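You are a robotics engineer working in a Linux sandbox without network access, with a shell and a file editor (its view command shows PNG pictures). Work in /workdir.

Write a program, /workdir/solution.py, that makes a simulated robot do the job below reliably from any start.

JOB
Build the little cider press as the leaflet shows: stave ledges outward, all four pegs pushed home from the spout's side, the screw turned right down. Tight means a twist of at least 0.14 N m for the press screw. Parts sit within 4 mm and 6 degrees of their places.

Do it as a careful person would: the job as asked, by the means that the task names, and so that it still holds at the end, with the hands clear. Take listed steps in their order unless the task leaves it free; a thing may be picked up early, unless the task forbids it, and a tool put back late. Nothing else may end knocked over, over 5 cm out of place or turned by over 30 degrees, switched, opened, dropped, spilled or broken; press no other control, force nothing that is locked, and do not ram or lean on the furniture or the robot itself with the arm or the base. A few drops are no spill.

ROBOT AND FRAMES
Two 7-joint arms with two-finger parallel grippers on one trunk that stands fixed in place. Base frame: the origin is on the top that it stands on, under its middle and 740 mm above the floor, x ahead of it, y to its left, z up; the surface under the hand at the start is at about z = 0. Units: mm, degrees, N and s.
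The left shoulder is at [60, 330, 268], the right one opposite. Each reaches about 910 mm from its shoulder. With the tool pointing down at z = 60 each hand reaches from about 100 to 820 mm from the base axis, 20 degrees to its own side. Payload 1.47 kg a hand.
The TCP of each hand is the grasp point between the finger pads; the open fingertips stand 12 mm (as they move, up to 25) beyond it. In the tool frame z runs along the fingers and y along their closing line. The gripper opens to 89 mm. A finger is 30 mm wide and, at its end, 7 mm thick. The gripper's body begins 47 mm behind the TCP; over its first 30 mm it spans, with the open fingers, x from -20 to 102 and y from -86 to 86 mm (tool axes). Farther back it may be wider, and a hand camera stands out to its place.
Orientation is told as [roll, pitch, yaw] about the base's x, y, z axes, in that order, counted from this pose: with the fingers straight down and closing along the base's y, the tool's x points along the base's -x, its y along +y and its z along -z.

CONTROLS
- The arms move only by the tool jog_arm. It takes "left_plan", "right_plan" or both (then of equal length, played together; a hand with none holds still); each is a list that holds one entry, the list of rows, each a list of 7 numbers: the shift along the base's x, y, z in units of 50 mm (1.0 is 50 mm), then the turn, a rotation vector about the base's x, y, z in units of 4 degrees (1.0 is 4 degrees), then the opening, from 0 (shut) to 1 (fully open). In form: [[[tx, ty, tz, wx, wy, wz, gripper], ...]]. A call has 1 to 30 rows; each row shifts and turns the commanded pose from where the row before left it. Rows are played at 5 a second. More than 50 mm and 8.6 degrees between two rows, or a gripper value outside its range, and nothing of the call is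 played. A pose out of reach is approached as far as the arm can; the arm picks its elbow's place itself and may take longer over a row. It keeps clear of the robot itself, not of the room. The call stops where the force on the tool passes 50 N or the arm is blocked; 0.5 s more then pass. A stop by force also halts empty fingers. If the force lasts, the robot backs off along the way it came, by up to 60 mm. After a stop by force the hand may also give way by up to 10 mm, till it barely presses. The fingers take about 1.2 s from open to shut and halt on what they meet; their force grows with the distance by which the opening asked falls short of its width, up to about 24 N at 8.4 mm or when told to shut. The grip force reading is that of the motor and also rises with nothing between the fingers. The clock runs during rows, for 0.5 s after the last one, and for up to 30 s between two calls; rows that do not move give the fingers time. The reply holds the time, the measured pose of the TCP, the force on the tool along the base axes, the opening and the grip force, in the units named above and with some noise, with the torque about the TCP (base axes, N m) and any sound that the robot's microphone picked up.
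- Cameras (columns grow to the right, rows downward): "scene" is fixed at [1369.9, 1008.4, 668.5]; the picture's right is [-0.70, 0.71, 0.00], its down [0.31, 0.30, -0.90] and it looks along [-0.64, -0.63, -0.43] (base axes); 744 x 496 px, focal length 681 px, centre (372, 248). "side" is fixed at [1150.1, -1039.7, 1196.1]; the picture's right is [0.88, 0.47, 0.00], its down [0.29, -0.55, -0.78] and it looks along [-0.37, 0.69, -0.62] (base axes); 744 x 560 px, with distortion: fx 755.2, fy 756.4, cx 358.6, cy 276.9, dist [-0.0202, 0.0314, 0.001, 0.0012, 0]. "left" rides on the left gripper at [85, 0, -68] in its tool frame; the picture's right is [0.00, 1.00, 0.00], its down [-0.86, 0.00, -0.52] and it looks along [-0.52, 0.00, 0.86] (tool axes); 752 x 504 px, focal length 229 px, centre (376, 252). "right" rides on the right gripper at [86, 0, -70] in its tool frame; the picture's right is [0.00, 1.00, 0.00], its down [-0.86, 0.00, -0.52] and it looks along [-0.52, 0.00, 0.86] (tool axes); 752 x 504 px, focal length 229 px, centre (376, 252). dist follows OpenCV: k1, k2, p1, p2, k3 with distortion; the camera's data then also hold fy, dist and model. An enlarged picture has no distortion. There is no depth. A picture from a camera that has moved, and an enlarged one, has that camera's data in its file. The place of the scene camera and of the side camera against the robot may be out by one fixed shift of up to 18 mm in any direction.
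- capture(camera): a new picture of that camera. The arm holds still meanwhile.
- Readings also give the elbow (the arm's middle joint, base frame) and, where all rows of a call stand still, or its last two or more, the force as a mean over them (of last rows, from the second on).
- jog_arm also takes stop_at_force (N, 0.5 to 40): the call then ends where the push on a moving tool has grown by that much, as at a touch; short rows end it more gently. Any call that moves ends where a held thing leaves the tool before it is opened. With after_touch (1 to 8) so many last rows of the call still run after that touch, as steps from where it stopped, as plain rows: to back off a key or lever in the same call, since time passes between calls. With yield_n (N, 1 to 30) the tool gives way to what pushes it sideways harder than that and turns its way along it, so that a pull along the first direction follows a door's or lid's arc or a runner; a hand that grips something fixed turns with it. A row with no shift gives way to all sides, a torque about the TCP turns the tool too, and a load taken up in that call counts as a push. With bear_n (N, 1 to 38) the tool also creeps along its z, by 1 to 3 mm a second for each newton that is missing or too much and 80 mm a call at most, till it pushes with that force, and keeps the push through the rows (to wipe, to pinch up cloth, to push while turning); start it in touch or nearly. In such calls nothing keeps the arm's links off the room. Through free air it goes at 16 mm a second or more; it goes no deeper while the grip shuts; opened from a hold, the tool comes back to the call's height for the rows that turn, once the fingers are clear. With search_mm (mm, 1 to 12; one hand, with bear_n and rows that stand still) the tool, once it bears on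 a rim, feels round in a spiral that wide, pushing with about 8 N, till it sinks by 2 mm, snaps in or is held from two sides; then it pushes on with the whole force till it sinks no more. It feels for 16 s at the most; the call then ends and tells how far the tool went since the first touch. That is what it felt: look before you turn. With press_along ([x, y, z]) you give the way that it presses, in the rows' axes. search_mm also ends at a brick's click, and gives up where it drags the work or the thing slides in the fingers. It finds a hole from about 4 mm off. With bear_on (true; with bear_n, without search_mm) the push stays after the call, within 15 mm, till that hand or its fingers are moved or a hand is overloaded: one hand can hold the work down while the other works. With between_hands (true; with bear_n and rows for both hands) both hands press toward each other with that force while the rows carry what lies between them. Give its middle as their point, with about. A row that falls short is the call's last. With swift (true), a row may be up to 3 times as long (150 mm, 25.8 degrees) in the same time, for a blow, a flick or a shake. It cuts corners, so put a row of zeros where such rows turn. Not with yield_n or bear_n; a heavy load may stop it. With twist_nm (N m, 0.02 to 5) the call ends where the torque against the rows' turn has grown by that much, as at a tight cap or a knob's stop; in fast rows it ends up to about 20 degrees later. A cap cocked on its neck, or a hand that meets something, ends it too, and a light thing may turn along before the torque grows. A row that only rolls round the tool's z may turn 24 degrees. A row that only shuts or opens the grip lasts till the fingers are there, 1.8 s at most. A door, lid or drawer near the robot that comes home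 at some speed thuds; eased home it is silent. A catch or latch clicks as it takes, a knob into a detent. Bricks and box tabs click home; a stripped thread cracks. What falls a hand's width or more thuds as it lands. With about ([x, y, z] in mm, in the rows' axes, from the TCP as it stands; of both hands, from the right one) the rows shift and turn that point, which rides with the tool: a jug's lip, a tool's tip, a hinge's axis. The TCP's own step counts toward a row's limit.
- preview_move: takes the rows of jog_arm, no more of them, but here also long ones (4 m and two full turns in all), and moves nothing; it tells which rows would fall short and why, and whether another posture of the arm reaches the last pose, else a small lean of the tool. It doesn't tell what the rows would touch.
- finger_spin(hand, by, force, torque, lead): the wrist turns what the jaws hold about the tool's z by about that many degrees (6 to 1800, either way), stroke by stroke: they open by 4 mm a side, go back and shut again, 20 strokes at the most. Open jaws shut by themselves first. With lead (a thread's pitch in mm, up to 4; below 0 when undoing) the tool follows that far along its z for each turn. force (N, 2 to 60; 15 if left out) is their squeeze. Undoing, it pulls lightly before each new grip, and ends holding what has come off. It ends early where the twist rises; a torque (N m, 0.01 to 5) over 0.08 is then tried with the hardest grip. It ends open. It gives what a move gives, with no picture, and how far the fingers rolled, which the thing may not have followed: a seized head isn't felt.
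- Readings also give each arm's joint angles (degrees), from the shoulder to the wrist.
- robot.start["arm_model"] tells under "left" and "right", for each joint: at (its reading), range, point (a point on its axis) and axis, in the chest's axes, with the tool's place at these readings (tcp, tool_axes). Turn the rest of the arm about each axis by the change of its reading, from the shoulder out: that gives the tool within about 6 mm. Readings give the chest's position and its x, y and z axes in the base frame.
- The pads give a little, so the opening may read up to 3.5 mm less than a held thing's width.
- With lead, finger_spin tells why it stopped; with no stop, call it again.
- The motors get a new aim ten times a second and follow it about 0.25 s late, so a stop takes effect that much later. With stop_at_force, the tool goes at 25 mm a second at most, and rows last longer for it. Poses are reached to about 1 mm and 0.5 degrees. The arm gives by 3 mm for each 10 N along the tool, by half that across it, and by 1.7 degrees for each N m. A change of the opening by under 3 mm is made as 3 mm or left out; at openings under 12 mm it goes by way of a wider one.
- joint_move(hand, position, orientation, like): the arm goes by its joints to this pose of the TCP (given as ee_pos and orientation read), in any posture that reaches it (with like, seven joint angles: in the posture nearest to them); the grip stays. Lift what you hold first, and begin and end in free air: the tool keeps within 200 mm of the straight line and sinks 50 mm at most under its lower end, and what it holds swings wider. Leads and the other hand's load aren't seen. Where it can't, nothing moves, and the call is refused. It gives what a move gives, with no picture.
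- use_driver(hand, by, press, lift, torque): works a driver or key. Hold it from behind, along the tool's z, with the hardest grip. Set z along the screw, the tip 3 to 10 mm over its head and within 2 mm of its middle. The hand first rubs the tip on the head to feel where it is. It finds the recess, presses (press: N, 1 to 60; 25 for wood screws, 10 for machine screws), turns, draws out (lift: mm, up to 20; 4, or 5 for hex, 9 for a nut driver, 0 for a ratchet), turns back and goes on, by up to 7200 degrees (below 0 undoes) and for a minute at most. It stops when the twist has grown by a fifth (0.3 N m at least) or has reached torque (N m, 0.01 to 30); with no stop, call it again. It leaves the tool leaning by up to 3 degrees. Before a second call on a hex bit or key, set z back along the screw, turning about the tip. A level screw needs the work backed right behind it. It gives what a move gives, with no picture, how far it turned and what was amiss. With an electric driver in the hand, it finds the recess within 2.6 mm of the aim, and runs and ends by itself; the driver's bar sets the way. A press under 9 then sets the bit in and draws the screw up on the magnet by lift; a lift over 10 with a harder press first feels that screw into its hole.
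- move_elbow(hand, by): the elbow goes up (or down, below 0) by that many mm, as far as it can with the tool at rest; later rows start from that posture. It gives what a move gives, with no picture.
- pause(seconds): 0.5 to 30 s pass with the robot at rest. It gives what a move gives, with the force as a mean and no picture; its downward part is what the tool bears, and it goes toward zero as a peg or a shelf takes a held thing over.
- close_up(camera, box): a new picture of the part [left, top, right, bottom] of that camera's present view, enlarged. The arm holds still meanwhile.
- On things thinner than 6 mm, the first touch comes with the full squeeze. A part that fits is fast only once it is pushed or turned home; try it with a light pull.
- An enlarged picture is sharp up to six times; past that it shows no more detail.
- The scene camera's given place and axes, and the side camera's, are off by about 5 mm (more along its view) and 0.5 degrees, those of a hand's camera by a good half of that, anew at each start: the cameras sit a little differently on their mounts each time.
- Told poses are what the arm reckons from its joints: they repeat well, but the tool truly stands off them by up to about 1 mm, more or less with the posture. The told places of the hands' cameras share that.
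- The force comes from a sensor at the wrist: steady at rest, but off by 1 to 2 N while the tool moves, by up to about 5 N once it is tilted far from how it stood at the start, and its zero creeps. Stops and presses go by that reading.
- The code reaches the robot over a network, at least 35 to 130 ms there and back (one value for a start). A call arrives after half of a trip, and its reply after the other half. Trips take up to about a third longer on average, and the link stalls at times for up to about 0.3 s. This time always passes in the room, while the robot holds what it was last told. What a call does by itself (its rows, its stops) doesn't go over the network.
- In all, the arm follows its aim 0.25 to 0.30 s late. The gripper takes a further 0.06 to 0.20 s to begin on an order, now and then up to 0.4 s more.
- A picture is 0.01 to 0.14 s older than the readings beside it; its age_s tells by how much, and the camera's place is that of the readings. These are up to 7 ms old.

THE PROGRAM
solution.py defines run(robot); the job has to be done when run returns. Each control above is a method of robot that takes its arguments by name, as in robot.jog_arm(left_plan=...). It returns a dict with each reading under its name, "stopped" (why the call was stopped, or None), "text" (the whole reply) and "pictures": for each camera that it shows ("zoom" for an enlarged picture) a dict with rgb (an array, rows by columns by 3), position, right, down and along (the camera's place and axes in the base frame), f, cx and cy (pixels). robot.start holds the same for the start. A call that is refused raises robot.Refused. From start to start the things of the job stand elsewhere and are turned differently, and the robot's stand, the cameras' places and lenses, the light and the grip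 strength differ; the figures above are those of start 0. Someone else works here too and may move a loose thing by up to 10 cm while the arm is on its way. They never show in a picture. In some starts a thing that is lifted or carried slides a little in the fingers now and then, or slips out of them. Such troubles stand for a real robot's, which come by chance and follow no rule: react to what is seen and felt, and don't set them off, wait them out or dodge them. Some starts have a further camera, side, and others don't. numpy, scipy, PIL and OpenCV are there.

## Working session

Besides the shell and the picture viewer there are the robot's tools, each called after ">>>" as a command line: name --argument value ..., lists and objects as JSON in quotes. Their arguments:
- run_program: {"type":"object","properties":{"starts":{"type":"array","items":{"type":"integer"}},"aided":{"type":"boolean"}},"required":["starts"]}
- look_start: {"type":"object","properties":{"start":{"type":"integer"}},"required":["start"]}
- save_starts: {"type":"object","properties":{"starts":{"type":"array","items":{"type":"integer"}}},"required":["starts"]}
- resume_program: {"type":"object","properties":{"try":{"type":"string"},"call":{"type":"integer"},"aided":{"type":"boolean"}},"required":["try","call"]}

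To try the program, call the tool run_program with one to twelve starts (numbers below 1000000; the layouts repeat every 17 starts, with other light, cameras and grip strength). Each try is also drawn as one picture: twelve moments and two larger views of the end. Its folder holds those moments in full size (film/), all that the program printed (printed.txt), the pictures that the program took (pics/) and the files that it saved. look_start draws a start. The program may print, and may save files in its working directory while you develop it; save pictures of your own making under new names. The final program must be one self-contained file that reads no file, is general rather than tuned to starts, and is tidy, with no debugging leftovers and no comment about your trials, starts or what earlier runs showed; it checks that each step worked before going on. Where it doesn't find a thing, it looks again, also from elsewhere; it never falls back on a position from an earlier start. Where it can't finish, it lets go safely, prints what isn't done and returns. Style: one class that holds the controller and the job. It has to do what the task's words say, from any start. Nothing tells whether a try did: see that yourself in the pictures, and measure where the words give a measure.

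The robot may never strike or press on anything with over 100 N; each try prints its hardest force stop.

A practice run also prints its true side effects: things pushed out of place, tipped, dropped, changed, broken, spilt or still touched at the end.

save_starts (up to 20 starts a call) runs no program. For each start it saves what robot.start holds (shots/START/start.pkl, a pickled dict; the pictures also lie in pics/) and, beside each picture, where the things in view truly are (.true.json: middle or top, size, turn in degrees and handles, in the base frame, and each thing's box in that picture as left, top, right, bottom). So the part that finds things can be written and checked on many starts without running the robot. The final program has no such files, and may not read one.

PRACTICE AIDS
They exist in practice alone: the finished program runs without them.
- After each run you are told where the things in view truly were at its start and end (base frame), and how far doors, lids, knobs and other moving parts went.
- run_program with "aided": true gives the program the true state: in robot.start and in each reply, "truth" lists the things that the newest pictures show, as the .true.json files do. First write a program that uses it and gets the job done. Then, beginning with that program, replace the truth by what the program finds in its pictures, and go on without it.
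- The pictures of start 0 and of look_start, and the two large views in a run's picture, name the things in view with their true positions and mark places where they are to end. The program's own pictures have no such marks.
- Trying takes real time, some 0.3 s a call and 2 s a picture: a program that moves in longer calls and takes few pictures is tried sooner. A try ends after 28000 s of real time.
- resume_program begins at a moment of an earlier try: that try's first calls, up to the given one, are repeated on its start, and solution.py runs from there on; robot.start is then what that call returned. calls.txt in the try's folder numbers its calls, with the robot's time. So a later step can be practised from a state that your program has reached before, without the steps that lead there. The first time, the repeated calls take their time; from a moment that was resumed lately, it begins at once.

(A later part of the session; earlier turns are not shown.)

>>> resume_program --try "006_start16" --call 87

```text
start 16: the program ran to its end; ended at 183 s after 64 calls; force stops 0; side effects: none; picture: runs/008_start16/film.png
truly, at the start (base frame, mm): press bed middle [493.0, 216.0, 36.0], turned 2.0 degrees; basket stave middle [615.0, -231.0, 58.0], turned 1.0 degrees; basket stave middle [614.0, -181.0, 58.0], turned 1.0 degrees; basket stave middle [614.0, -131.0, 58.0], turned 1.0 degrees; basket stave middle [613.0, -81.0, 58.0], turned 1.0 degrees; basket stave middle [613.0, -31.0, 58.0], turned 1.0 degrees; basket stave middle [543.0, -232.0, 58.0], turned 1.0 degrees; basket stave middle [542.0, -182.0, 58.0], turned 1.0 degrees; basket stave middle [542.0, -132.0, 58.0], turned 1.0 degrees; basket stave middle [541.0, -82.0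, 58.0], turned 1.0 degrees; basket stave middle [541.0, -32.0, 58.0], turned 1.0 degrees; iron hoop middle [434.0, -188.0, 18.0], turned 91.0 degrees; pressing plate middle [447.0, 461.0, 62.0], turned 108.0 degrees; oak upright middle [429.0, 350.0, 101.0], turned 82.0 degrees; oak upright middle [321.0, 382.0, 101.0], turned -62.0 degrees; dark peg middle [648.0, 355.0, 6.0], turned -105.0 degrees
truly, at the end (base frame, mm): press bed middle [493.0, 221.0, 36.0], turned 7.0 degrees; basket stave middle [615.0, -231.0, 58.0], turned 1.0 degrees; basket stave middle [614.0, -181.0, 58.0], turned 1.0 degrees; basket stave middle [614.0, -131.0, 58.0], turned 1.0 degrees; basket stave middle [613.0, -81.0, 58.0], turned 1.0 degrees; basket stave middle [613.0, -31.0, 58.0], turned 1.0 degrees; basket stave middle [543.0, -232.0, 58.0], turned 1.0 degrees; basket stave middle [542.0, -182.0, 58.0], turned 1.0 degrees; basket stave middle [542.0, -132.0, 58.0], turned 1.0 degrees; basket stave middle [541.0, -82.0, 58.0], turned 1.0 degrees; basket stave middle [541.0, -32.0, 58.0], turned 1.0 degrees; iron hoop middle [434.0, -188.0, 18.0], turned 91.0 degrees; pressing plate middle [493.0, 231.0, 120.0], turned 21.0 degrees; oak upright middle [609.0, 246.0, 123.0], turned -173.0 degrees; oak upright middle [375.0, 219.0, 123.0], turned 6.0 degrees; dark peg middle [648.0, 355.0, 6.0], turned -105.0 degrees
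F [-0.07, 0.97, 0.25] [-0.16, -0.02, 0.0] gap 0.0 21.1 None []
      y [118.6 -67.8  56.2]
push 137.6 [614.7, 166.1, 56.4] [0.0, -19.9, 92.2] F [0.65, -1.27, 0.26] [-0.2, 0.0, -0.01] gap 0.0 19.9 None []
      y [118.3 -66.   56.4]
push 139.4 [614.7, 166.3, 56.5] [0.1, -19.8, 92.0] F [0.47, -3.6, 0.18] [-0.27, 0.02, 0.01] gap 0.0 20.0 None []
      y [118.3 -65.8  56.5]
push 141.2 [614.6, 166.4, 56.6] [0.1, -19.6, 91.9] F [0.33, -5.21, 0.02] [-0.24, 0.0, 0.01] gap 0.0 20.5 None []
      y [118.2 -65.7  56.6]
push 143.1 [614.7, 168.0, 57.0] [0.0, -19.6, 91.9] F [1.42, -6.03, 0.14] [-0.24, -0.07, -0.03] gap 0.0 19.9 None []
      y [118.4 -64.1  57. ]
push 144.9 [614.7, 169.0, 56.8] [-0.1, -19.5, 91.9] F [0.92, -6.61, 0.42] [-0.27, -0.06, -0.02] gap 0.0 20.2 None []
      y [118.5 -63.1  56.8]
push 146.7 [615.0, 170.8, 56.7] [-0.1, -19.5, 91.9] F [0.69, -6.83, 0.49] [-0.25, -0.06, -0.02] gap 0.0 20.3 None []
      y [118.8 -61.3  56.7]
push 148.5 [614.9, 172.9, 56.8] [-0.2, -19.5, 91.9] F [1.98, -6.88, 0.18] [-0.23, -0.04, -0.04] gap 0.0 19.8 None []
      y [118.8 -59.2  56.8]
push 150.3 [614.9, 174.9, 56.8] [-0.2, -19.5, 91.9] F [2.06, -6.45, 0.14] [-0.27, -0.05, -0.04] gap 0.0 19.9 None []
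      y [118.9 -57.2  56.8]
push 152.2 [614.9, 177.3, 56.8] [-0.2, -19.5, 91.9] F [1.99, -6.8, 0.46] [-0.23, -0.07, -0.04] gap 0.0 20.6 None []
      y [119.  -54.8  56.8]
push 154.0 [615.0, 178.7, 57.3] [-0.2, -19.5, 91.9] F [2.1, -6.75, 0.28] [-0.19, -0.05, -0.04] gap 0.0 20.5 None []
      y [119.2 -53.4  57.3]
push 155.8 [614.7, 180.6, 57.1] [-0.2, -19.5, 91.9] F [1.88, -6.63, 0.2] [-0.23, -0.09, -0.05] gap 0.0 19.8 None []
      y [119.  -51.5  57.1]
hold 155.8 [456.6, 44.5, 222.9] [0.1, 0.0, 120.3] F [0.27, -0.12, 0.07] [0.01, 0.04, 0.0] gap 0.0 20.7 None []
grip 166.8 [614.8, 182.4, 60.1] [-0.3, -20.1, 92.4] F [-1.35, 0.49, 5.04] [-0.02, -0.1, -0.03] gap 0.0 20.5 None []
      y [119.1 -49.7  60.1]
pull 168.7 [614.8, 182.4, 60.1] [-0.3, -20.1, 92.4] F [-1.25, 0.5, 4.99] [0.01, -0.09, -0.04] gap 0.0 19.7 None []
      y [119.1 -49.7  60.1]
pull 170.5 [615.2, 181.3, 59.9] [-0.3, -20.1, 92.4] F [-1.07, 1.02, 4.24] [0.03, -0.07, -0.02] gap 0.0 20.0 None []
      y [119.5 -50.9  59.9]
pull 172.7 [614.1, 180.0, 56.9] [0.0, -20.0, 92.3] F [-0.58, -0.3, 0.76] [-0.11, -0.04, -0.01] gap 0.0 21.1 None []
      y [118.3 -52.1  56.9]
pull 174.3 [614.1, 179.9, 56.9] [0.0, -20.0, 92.3] F [-0.47, 0.22, 0.66] [-0.15, -0.04, -0.02] gap 0.0 21.3 None []
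      y [118.3 -52.2  56.9]
```

```bash
cd /workdir; d=$(ls -d runs/008*); grep -v '^jm' $d/printed.txt | sed 's/\[[-0-9., ]*\] \[[-0-9., ]*\] F/F/' | tr '\n' ' ' | sed 's/push/\npush/g; s/pull/\npull/g; s/hold/\nhold/g'| cut -c1-200
```

```text
refused it found no way there; nothing moved 
hold 130.9 F [0.2, 0.1, -0.2] [-0.03, 0.03, 0.0] gap 0.0 21.0 None ["right hand out of reach, approached as far as the arm can: row 1 (row 1: the arm would meet the robot's body; short by 0.0 mm and 0
push 133.9 F [-0.27, 0.91, 0.32] [-0.16, -0.04, -0.01] gap 0.0 21.8 None []       y [118.4 -69.2  56.3] 
push 135.8 F [-0.07, 0.97, 0.25] [-0.16, -0.02, 0.0] gap 0.0 21.1 None []       y [118.6 -67.8  56.2] 
push 137.6 F [0.65, -1.27, 0.26] [-0.2, 0.0, -0.01] gap 0.0 19.9 None []       y [118.3 -66.   56.4] 
push 139.4 F [0.47, -3.6, 0.18] [-0.27, 0.02, 0.01] gap 0.0 20.0 None []       y [118.3 -65.8  56.5] 
push 141.2 F [0.33, -5.21, 0.02] [-0.24, 0.0, 0.01] gap 0.0 20.5 None []       y [118.2 -65.7  56.6] 
push 143.1 F [1.42, -6.03, 0.14] [-0.24, -0.07, -0.03] gap 0.0 19.9 None []       y [118.4 -64.1  57. ] 
push 144.9 F [0.92, -6.61, 0.42] [-0.27, -0.06, -0.02] gap 0.0 20.2 None []       y [118.5 -63.1  56.8] 
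push 146.7 F [0.69, -6.83, 0.49] [-0.25, -0.06, -0.02] gap 0.0 20.3 None []       y [118.8 -61.3  56.7] 
push 148.5 F [1.98, -6.88, 0.18] [-0.23, -0.04, -0.04] gap 0.0 19.8 None []       y [118.8 -59.2  56.8] 
push 150.3 F [2.06, -6.45, 0.14] [-0.27, -0.05, -0.04] gap 0.0 19.9 None []       y [118.9 -57.2  56.8] 
push 152.2 F [1.99, -6.8, 0.46] [-0.23, -0.07, -0.04] gap 0.0 20.6 None []       y [119.  -54.8  56.8] 
push 154.0 F [2.1, -6.75, 0.28] [-0.19, -0.05, -0.04] gap 0.0 20.5 None []       y [119.2 -53.4  57.3] 
push 155.8 F [1.88, -6.63, 0.2] [-0.23, -0.09, -0.05] gap 0.0 19.8 None []       y [119.  -51.5  57.1] 
hold 155.8 F [0.27, -0.12, 0.07] [0.01, 0.04, 0.0] gap 0.0 20.7 None [] grip 166.8 F [-1.35, 0.49, 5.04] [-0.02, -0.1, -0.03] gap 0.0 20.5 None []       y [119.1 -49.7  60.1] 
pull 168.7 F [-1.25, 0.5, 4.99] [0.01, -0.09, -0.04] gap 0.0 19.7 None []       y [119.1 -49.7  60.1] 
pull 170.5 F [-1.07, 1.02, 4.24] [0.03, -0.07, -0.02] gap 0.0 20.0 None []       y [119.5 -50.9  59.9] 
pull 172.7 F [-0.58, -0.3, 0.76] [-0.11, -0.04, -0.01] gap 0.0 21.1 None []       y [118.3 -52.1  56.9] 
pull 174.3 F [-0.47, 0.22, 0.66] [-0.15, -0.04, -0.02] gap 0.0 21.3 None []       y [118.3 -52.2  56.9] 
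```

```bash
cd /workdir; ls; cat tools.py; wc -l *.py
```

```text
__pycache__
ba.py
dev0.py
dev1.py
m2.py
m3.py
m4.py
m5.py
m6.py
m7.py
m_bed.py
pics
runs
shots
solution.py
start0
tmp
tools.py
vis0.py
import numpy as np, cv2, pickle, json, glob, os
from PIL import Image
def montage(ims, cols, out, scale=1.0):
    ims=[cv2.resize(i,None,fx=scale,fy=scale,interpolation=cv2.INTER_AREA if scale<1 else cv2.INTER_CUBIC) if scale!=1 else i for i in ims]
    h=max(i.shape[0] for i in ims); w=max(i.shape[1] for i in ims)
    rows=(len(ims)+cols-1)//cols
    M=np.zeros((rows*h,cols*w,3),np.uint8)
    for k,i in enumerate(ims):
        r,c=divmod(k,cols); M[r*h:r*h+i.shape[0],c*w:c*w+i.shape[1]]=i
    Image.fromarray(M).save(out)
def start(n): return pickle.load(open(f'/workdir/shots/{n}/start.pkl','rb'))
   53 ba.py
   43 dev0.py
   41 dev1.py
   11 m2.py
   28 m3.py
   29 m4.py
   35 m5.py
   18 m6.py
    9 m7.py
   22 m_bed.py
   23 solution.py
   11 tools.py
  128 vis0.py
  451 total
```

```bash
cd /workdir; cat vis0.py; cat dev0.py dev1.py
```

```text
import numpy as np, cv2
from scipy.spatial import ConvexHull, cKDTree
from scipy.spatial.transform import Rotation as Rot
def rv(v): return Rot.from_rotvec(np.array(v,float),degrees=True).as_matrix()
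def frame(p=(0,0,0),R=np.eye(3)):
    T=np.eye(4); T[:3,:3]=R; T[:3,3]=p; return T
def apply(T,P): return np.asarray(P)@T[:3,:3].T+T[:3,3]
def unit(v): return v/np.maximum(np.linalg.norm(v,axis=-1,keepdims=True),1e-9)
def box(x0,x1,y0,y1,z0,z1): return np.array([[x,y,z] for x in(x0,x1) for y in(y0,y1) for z in(z0,z1)],float)
def lathe(prof,n=32,ax=2):
    a=(np.arange(n)+.5)*2*np.pi/n; k=2/(1+np.cos(np.pi/n))
    P=np.concatenate([np.c_[k*r*np.cos(a),k*r*np.sin(a),np.full(n,z)] for r,z in prof])
    return np.roll(P,ax-2,axis=1)
def rect(x0,x1,y0,y1,z): return np.array([[x0,y0,z],[x1,y0,z],[x1,y1,z],[x0,y1,z]],float)
class Shape:
    def __init__(s,step=3.): s.rows=[]; s.solids=[]; s.step=step
    def edge(s,a,b,n1,n2,soft=False):
        L=np.linalg.norm(b-a); n=max(1,int(round(L/s.step)))
        for t in (np.arange(n)+.5)/n: s.rows.append(np.r_[a+t*(b-a),(b-a)/L,n1,n2,soft])
    def loop(s,P,n1,n2=None):
        for a,b in zip(P,np.roll(P,-1,0)): s.edge(a,b,n1,n1 if n2 is None else n2)
    def hull(s,P,edges=True,solid=True):
        h=ConvexHull(P); eq=h.equations
        if solid: s.solids.append(np.unique(eq.round(5),axis=0))
        if edges:
            for i,(tri,nb) in enumerate(zip(h.simplices,h.neighbors)):
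                for k,j in enumerate(nb):
                    c=eq[i,:3]@eq[j,:3]
                    if j>i and c<0.99995:
                        a,b=P[np.delete(tri,k)]; s.edge(a,b,eq[i,:3],eq[j,:3],c>0.93)
    def done(s):
        r=np.array(s.rows); s.P,s.T,s.N1,s.N2,s.soft=r[:,:3],r[:,3:6],r[:,6:9],r[:,9:12],r[:,12]>0; return s
    def hides(s,eye,P):
        hid=np.zeros(len(P),bool)
        for eq in s.solids:
            a=P@eq[:,:3].T+eq[:,3]+0.3; b=eq[:,:3]@eye+eq[:,3]+0.3
            d=b-a; t=-a/np.where(abs(d)<1e-9,1e-9,d)
            hid|=np.maximum(np.where(d<0,t,0).max(1),0)<np.minimum(np.where(d>=0,t,1).min(1),1)
        return hid
    def seen(s,eye):
        v=unit(eye-s.P); a=(v*s.N1).sum(1); b=(v*s.N2).sum(1)
        i=np.nonzero(np.where(s.soft,a*b<0,np.maximum(a,b)>0.05))[0]
        return i[~s.hides(eye,s.P[i])]
class View:
    def __init__(s,l,mount=np.zeros(6)):
        A=np.array([l['right'],l['down'],l['along']]).T; u,_,v=np.linalg.svd(A); s.A0=u@v; s.c0=np.array(l['position'],float)
        s.f,s.cx,s.cy,s.rgb=l['f'],l['cx']-.5,l['cy']-.5,l['rgb']; s.l=l
        s.img=cv2.GaussianBlur(s.rgb.astype(np.float32),(0,0),0.7); s.set(mount)
    def set(s,m,own=np.zeros(6)):
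        s.c=s.c0+s.A0@m[:3]+own[:3]; s.A=rv(own[3:])@s.A0@rv(m[3:])
    def project(s,P):
        v=(P-s.c)@s.A; return s.f*v[...,:2]/v[...,2:]+[s.cx,s.cy]
    def ray(s,uv): return s.A@np.array([(uv[0]-s.cx)/s.f,(uv[1]-s.cy)/s.f,1])
    def profiles(s,P,T,w):
        u=s.project(P); t=unit(s.project(P+T*.1)-u); n=np.c_[-t[:,1],t[:,0]]
        H,W=s.rgb.shape[:2]; ok=(u[:,0]>3)&(u[:,0]<W-4)&(u[:,1]>3)&(u[:,1]<H-4)&((P-s.c)@s.A[:,2]>20)
        d=np.arange(-w-1,w+1.01,.5); S=0
        for k in(-1.5,0,1.5):
            q=((u+k*t)[:,None]+d[None,:,None]*n[:,None]).astype(np.float32)
            S=S+cv2.remap(s.img,q[...,0],q[...,1],cv2.INTER_LINEAR,borderMode=cv2.BORDER_REPLICATE)/3
        G=np.linalg.norm(S[:,4:]-S[:,:-4],axis=2)/2
        return u,n,ok,d[2:-2],G,np.linalg.norm((S[:,4:]-S[:,:-4])/(S[:,4:]+S[:,:-4]+30),axis=2)
def match(v,P,T,sig):
    w=int(np.ceil(max(3,2.5*sig)))
    u,n,ok,d,G,C=v.profiles(P,T,w)
    pk=np.zeros_like(G,bool); pk[:,1:-1]=(G[:,1:-1]>=G[:,:-2])&(G[:,1:-1]>G[:,2:])
    sc=pk*C/(C+.05)*np.exp(-.5*(d/sig)**2); j=sc.argmax(1).clip(1,len(d)-2); i=np.arange(len(j))
    a,b,c=G[i,j-1],G[i,j],G[i,j+1]; off=d[j]+.25*(a-c)/np.minimum(a-2*b+c,-1e-9)
    return u,n,off,ok*sc[i,j]*(C[i,j]>.012)
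def draw(v,items,scale=1):
    im=cv2.resize(v.rgb,None,fx=scale,fy=scale,interpolation=cv2.INTER_CUBIC).copy()
    for sh,T in items:
        i=sh.seen(apply(np.linalg.inv(T),v.c))
        for u in (v.project(apply(T,sh.P[i]))+.5)*scale-.5:
            if abs(u).max()<5000: cv2.circle(im,tuple(int(round(x*16)) for x in u),14,(0,255,255),-1,cv2.LINE_AA,4)
    return im
def measure(build,par,T,views,free,sigs=(3,2,1.5,1,.7,.5,.4,.3,.3),mount=None,dof=(0,1,2,3,4,5),own=None,prior=5.,verbose=True):
    """fit shape parameters, pose, (mount), (per-view corrections)"""
    par=dict(par); par0=dict(par); nf=len(free); nd=len(dof); nm=6*(mount is not None)
    if own is not None:
        key={}; vid=[key.setdefault(tuple(np.round(v.c0)),len(key)) for v in views]; O=np.zeros((len(key),6))
    no=0 if own is None else O.size
    for sig in sigs:
        sh=build(**par); tree=None; D=[]
        for k in free:
            s2=build(**{**par,k:par[k]+.02})
            ft=lambda s:np.c_[s.P,10*abs(s.T),5*(s.N1+s.N2)]
            j=cKDTree(ft(s2)).query(ft(sh))[1]; d=s2.P[j]-sh.P; d-=s2.T[j]*(d*s2.T[j]).sum(1,keepdims=True); d/=.02
            d[np.linalg.norm(d,axis=1)>4]=0; D.append(d)
        Js,rs,ws=[],[],[]
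        for vi,v in enumerate(views):
            i=sh.seen(apply(np.linalg.inv(T),v.c)); P=apply(T,sh.P[i])
            if len(i)==0: continue
            k=v.f/np.median(np.linalg.norm(P-v.c,axis=1))
            u,n,off,w=match(v,P,sh.T[i]@T[:3,:3].T,max(sig*k,.8))
            G=np.stack([((v.project(P+e*.01)-u)*n).sum(1)/.01 for e in np.eye(3)],1)
            J=np.zeros((len(i),nf+nd+nm+no))
            for a in range(nf): J[:,a]=(G*(D[a][i]@T[:3,:3].T)).sum(1)
            J[:,nf:nf+nd]=np.c_[G,np.cross(P-T[:3,3],G)*np.pi/180][:,list(dof)]
            C=-np.c_[G,np.cross(P-v.c,G)*np.pi/180]
            if nm: J[:,nf+nd:nf+nd+6]=np.c_[C[:,:3]@v.A,C[:,3:]@v.A]
            if no: J[:,nf+nd+nm+6*vid[vi]:][:,:6]=C
            Js.append(J/k);rs.append(off/k);ws.append(w)
        J=np.concatenate(Js);r=np.concatenate(rs);w=np.concatenate(ws)
        pw=np.r_[np.full(nf,1/prior**2),np.full(nd,1e-3),np.full(nm,1e-2),np.tile(1/np.array(own)**2,len(O)) if no else []]*1.0
        px=np.r_[[par0[k]-par[k] for k in free],np.zeros(nd+nm),-O.ravel() if no else []]
        x=np.zeros(J.shape[1])
        for _ in range(5):
            ww=w/(1+((r-J@x)/(sig*.6))**2); x=np.linalg.solve(J.T@(J*ww[:,None])+np.diag(pw),J.T@(ww*r)+pw*px)
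        for a,k in enumerate(free): par[k]+=x[a]
        e=np.zeros(6); e[list(dof)]=x[nf:nf+nd]; T=frame(T[:3,3]+e[:3],rv(e[3:])@T[:3,:3])
        if nm: mount+=x[nf+nd:nf+nd+6]
        if no: O+=x[nf+nd+nm:].reshape(-1,6)
        if nm:
            for vi,v in enumerate(views): v.set(mount,O[vid[vi]] if no else np.zeros(6))
        elif no:
            for vi,v in enumerate(views):
                y=x[nf+nd:].reshape(-1,6)[vid[vi]]; v.c=v.c+y[:3]; v.A=rv(y[3:])@v.A
    if verbose:
        print({k:round(float(par[k]),2) for k in free}); print('pose',T[:3,3].round(2),Rot.from_matrix(T[:3,:3]).as_euler('xyz',degrees=True).round(2),'med',np.median(abs(r[w>.1])).round(3),'inl',(w>.15).mean().round(2))
        if nm: print('mount',mount.round(3))
        if no: print('own',O.std(0).round(3))
    return par,T
def tri(*obs):
    A=np.zeros((3,3));b=np.zeros(3)
    for v,uv in obs:
        d=unit(v.ray(uv)); M=np.eye(3)-np.outer(d,d); A+=M; b+=M@v.c
    return np.linalg.solve(A,b)
import numpy as np, pickle, time, os
from scipy.spatial.transform import Rotation as Rot
R0=np.diag([-1.,1,-1])
def Rm(rpy): return Rot.from_euler('xyz',rpy,degrees=True).as_matrix()@R0
def rpy(R): return Rot.from_matrix(R@R0.T).as_euler('xyz',degrees=True)
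def rv(v): return Rot.from_rotvec(v,degrees=True).as_matrix()
class Dev:
    def __init__(s,robot):
        s.r=robot; s.st=robot.start; s.log=[]; s.grip={'left':1,'right':1}
    def pose(s,h): return np.array(s.st[h+'_ee_pos']),Rm(s.st[h+'_orientation'])
    def go(s,h,p=None,R=None,g=None,step=45,ang=8,**kw):
        p0,Ra=s.pose(h)
        p=p0 if p is None else np.array(p,float); R=Ra if R is None else R
        if g is not None: s.grip[h]=g
        w=Rot.from_matrix(R@Ra.T).as_rotvec(degrees=True); d=p-p0
        n=int(max(1,np.ceil(np.linalg.norm(d)/step),np.ceil(np.linalg.norm(w)/ang)))
        rows=[[*(d/n/50),*(w/n/4),s.grip[h]]]*n
        for i in range(0,n,30):
            s.st=s.r.jog_arm(**{h+'_plan':[[list(map(float,x)) for x in rows[i:i+30]]]},**kw)
            if s.st['stopped']: print('stopped',s.st['stopped']); break
        q,Q=s.pose(h)
        return np.round(q-p,2),np.round(Rot.from_matrix(Q@R.T).as_rotvec(degrees=True),2)
    def settle(s): s.st=s.r.pause(seconds=0.5)
    def shot(s,h,tag,target=None,rad=None,box=None):
        p,R=s.pose(h) if h in('left','right') else (None,None)
        if target is not None:
            if h in('left','right'):
                c=p+R@np.array([85.5,0,-69]); A=R@np.array([[0,1,0],[-.8566,0,-.516],[-.516,0,.8566]]).T; f,cx,cy,W,H=228.7,376,252,752,504
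            else:
                k=s.r.start['pictures'][h]; c=k['position'];A=np.array([k['right'],k['down'],k['along']]).T;f,cx,cy=k['f'],k['cx'],k['cy'];H,W=k['rgb'].shape[:2]
            v=A.T@(np.array(target)-c); u=np.array([cx,cy])+f*v[:2]/v[2]; r=f*rad*np.linalg.norm(v)/v[2]**2
            box=[int(max(0,u[0]-r*1.49)),int(max(0,u[1]-r)),int(min(W,u[0]+r*1.49)),int(min(H,u[1]+r))]
        t=time.time()
        pic=s.r.capture(camera=h)['pictures'][h] if box is None else s.r.close_up(camera=h,box=box)['pictures']['zoom']
        pic=dict(pic); pic.update(cam=h,tag=tag,p=p,R=R,box=box,gap=s.st.get(h+'_finger_gap'),q=s.st.get(h+'_joint angles'))
        s.log.append(pic); return pic
    def aim(s,target,dist,az,el,row=150):
        """tool pose such that the camera looks at the target from azimuth az (heading of the view), el degrees below level"""
        own=np.degrees(np.arctan2(.8566,.516))-np.degrees(np.arctan2(row-252,228.7))
        R=rv([0,0,az])@rv([0,el-own,0])@R0
        d=np.array([np.cos(np.radians(az))*np.cos(np.radians(el)),np.sin(np.radians(az))*np.cos(np.radians(el)),-np.sin(np.radians(el))])
        return np.array(target)-dist*d-R@np.array([85.5,0,-69]),R
    def save(s,name='log.pkl'): pickle.dump(s.log,open(name,'wb'))
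from dev0 import *
def frame(p=(0,0,0),R=np.eye(3)):
    T=np.eye(4); T[:3,:3]=R; T[:3,3]=p; return T
class Dev1(Dev):
    def fk(s,h,q):
        m=s.r.start['arm_model'][h]; T=frame(s.r.start['chest position']); P=[];A=[]
        for a,p,d in zip(m['axis'],m['point'],np.array(q)-m['at']):
            a=np.array(a)/np.linalg.norm(a); p=np.array(p); P.append(T[:3,:3]@p+T[:3,3]); A.append(T[:3,:3]@a)
            R=cv2.Rodrigues(a*np.radians(d))[0]; T=T@frame(p-R@p,R)
        return T@frame(m['tcp'],np.array(m['tool_axes']).T),np.array(P),np.array(A)
    def ik(s,h,p,R):
        m=s.r.start['arm_model'][h]; lo,hi=np.array(m['range']).T; best=None
        sg=1 if h=='right' else -1
        az=np.degrees(np.arctan2(p[1]-m['point'][0][1],p[0]-60))
        for j7 in(-120,0,120):
            q=np.array([sg*az,10,0,90,0,80,j7],float)
            for it in range(60):
                T,P,A=s.fk(h,q); e=np.r_[(p-T[:3,3])/300,cv2.Rodrigues(R@T[:3,:3].T)[0].ravel()]
                J=np.c_[np.cross(A,T[:3,3]-P)/300,A].T; Ji=J.T@np.linalg.inv(J@J.T+1e-4*np.eye(6))
                g=-np.radians(q)*[0,0,.3,0,.1,0,.0]
                d=np.degrees(Ji@e+(np.eye(7)-Ji@J)@g*(it<45)); q=np.clip(q+d*min(1,25/(1e-9+abs(d).max())),lo+6,hi-6)
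            if np.linalg.norm(e)<2e-3:
                c=np.abs(q-s.st[h+'_joint angles']).sum()+2*abs(q[2])+abs(q[4])
                if best is None or c<best[0]: best=(c,q)
        return None if best is None else best[1]
    def jm(s,h,p,R):
        p=np.array(p,float); q=s.ik(h,p,R)
        if q is None: print('no ik',p); return False
        t=s.st['clock']
        try: s.st=s.r.joint_move(hand=h,position=list(map(float,p)),orientation=list(map(float,rpy(R))),like=list(map(float,q)))
        except s.r.Refused as e: print('refused',e); return False
        a,B=s.pose(h)
        print('jm',h,(a-p).round(1),Rot.from_matrix(B@R.T).as_rotvec(degrees=True).round(2),(s.st[h+'_joint angles']-q).round(0),q.round(),round(s.st['clock']-t,1),s.st['stopped'])
        return True
    def row(s,h,d=(0,0,0),w=(0,0,0),g=None,n=1,still=0,**kw):
        if g is not None: s.grip[h]=g
        rows=[[*(np.array(d)/n/50),*(np.array(w)/n/4),s.grip[h]]]*n+[[0]*6+[s.grip[h]]]*still
        s.st=s.r.jog_arm(**{h+'_plan':[[list(map(float,x)) for x in rows]]},**kw)
    def show(s,h,tag=''):
        t=s.st; print(tag,t['clock'],t[h+'_ee_pos'],t[h+'_orientation'],'F',t.get(h+'_mean force',t[h+'_ft_force']),t[h+'_ft_torque'],'gap',t[h+'_finger_gap'],t[h+'_grasp_force'],str(t['stopped'])[:30],[l[:150] for l in t['text'].split('\n') if not l.startswith(('left_','right_','clock','chest','left joints','right joints','stopped in'))])
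import cv2
```

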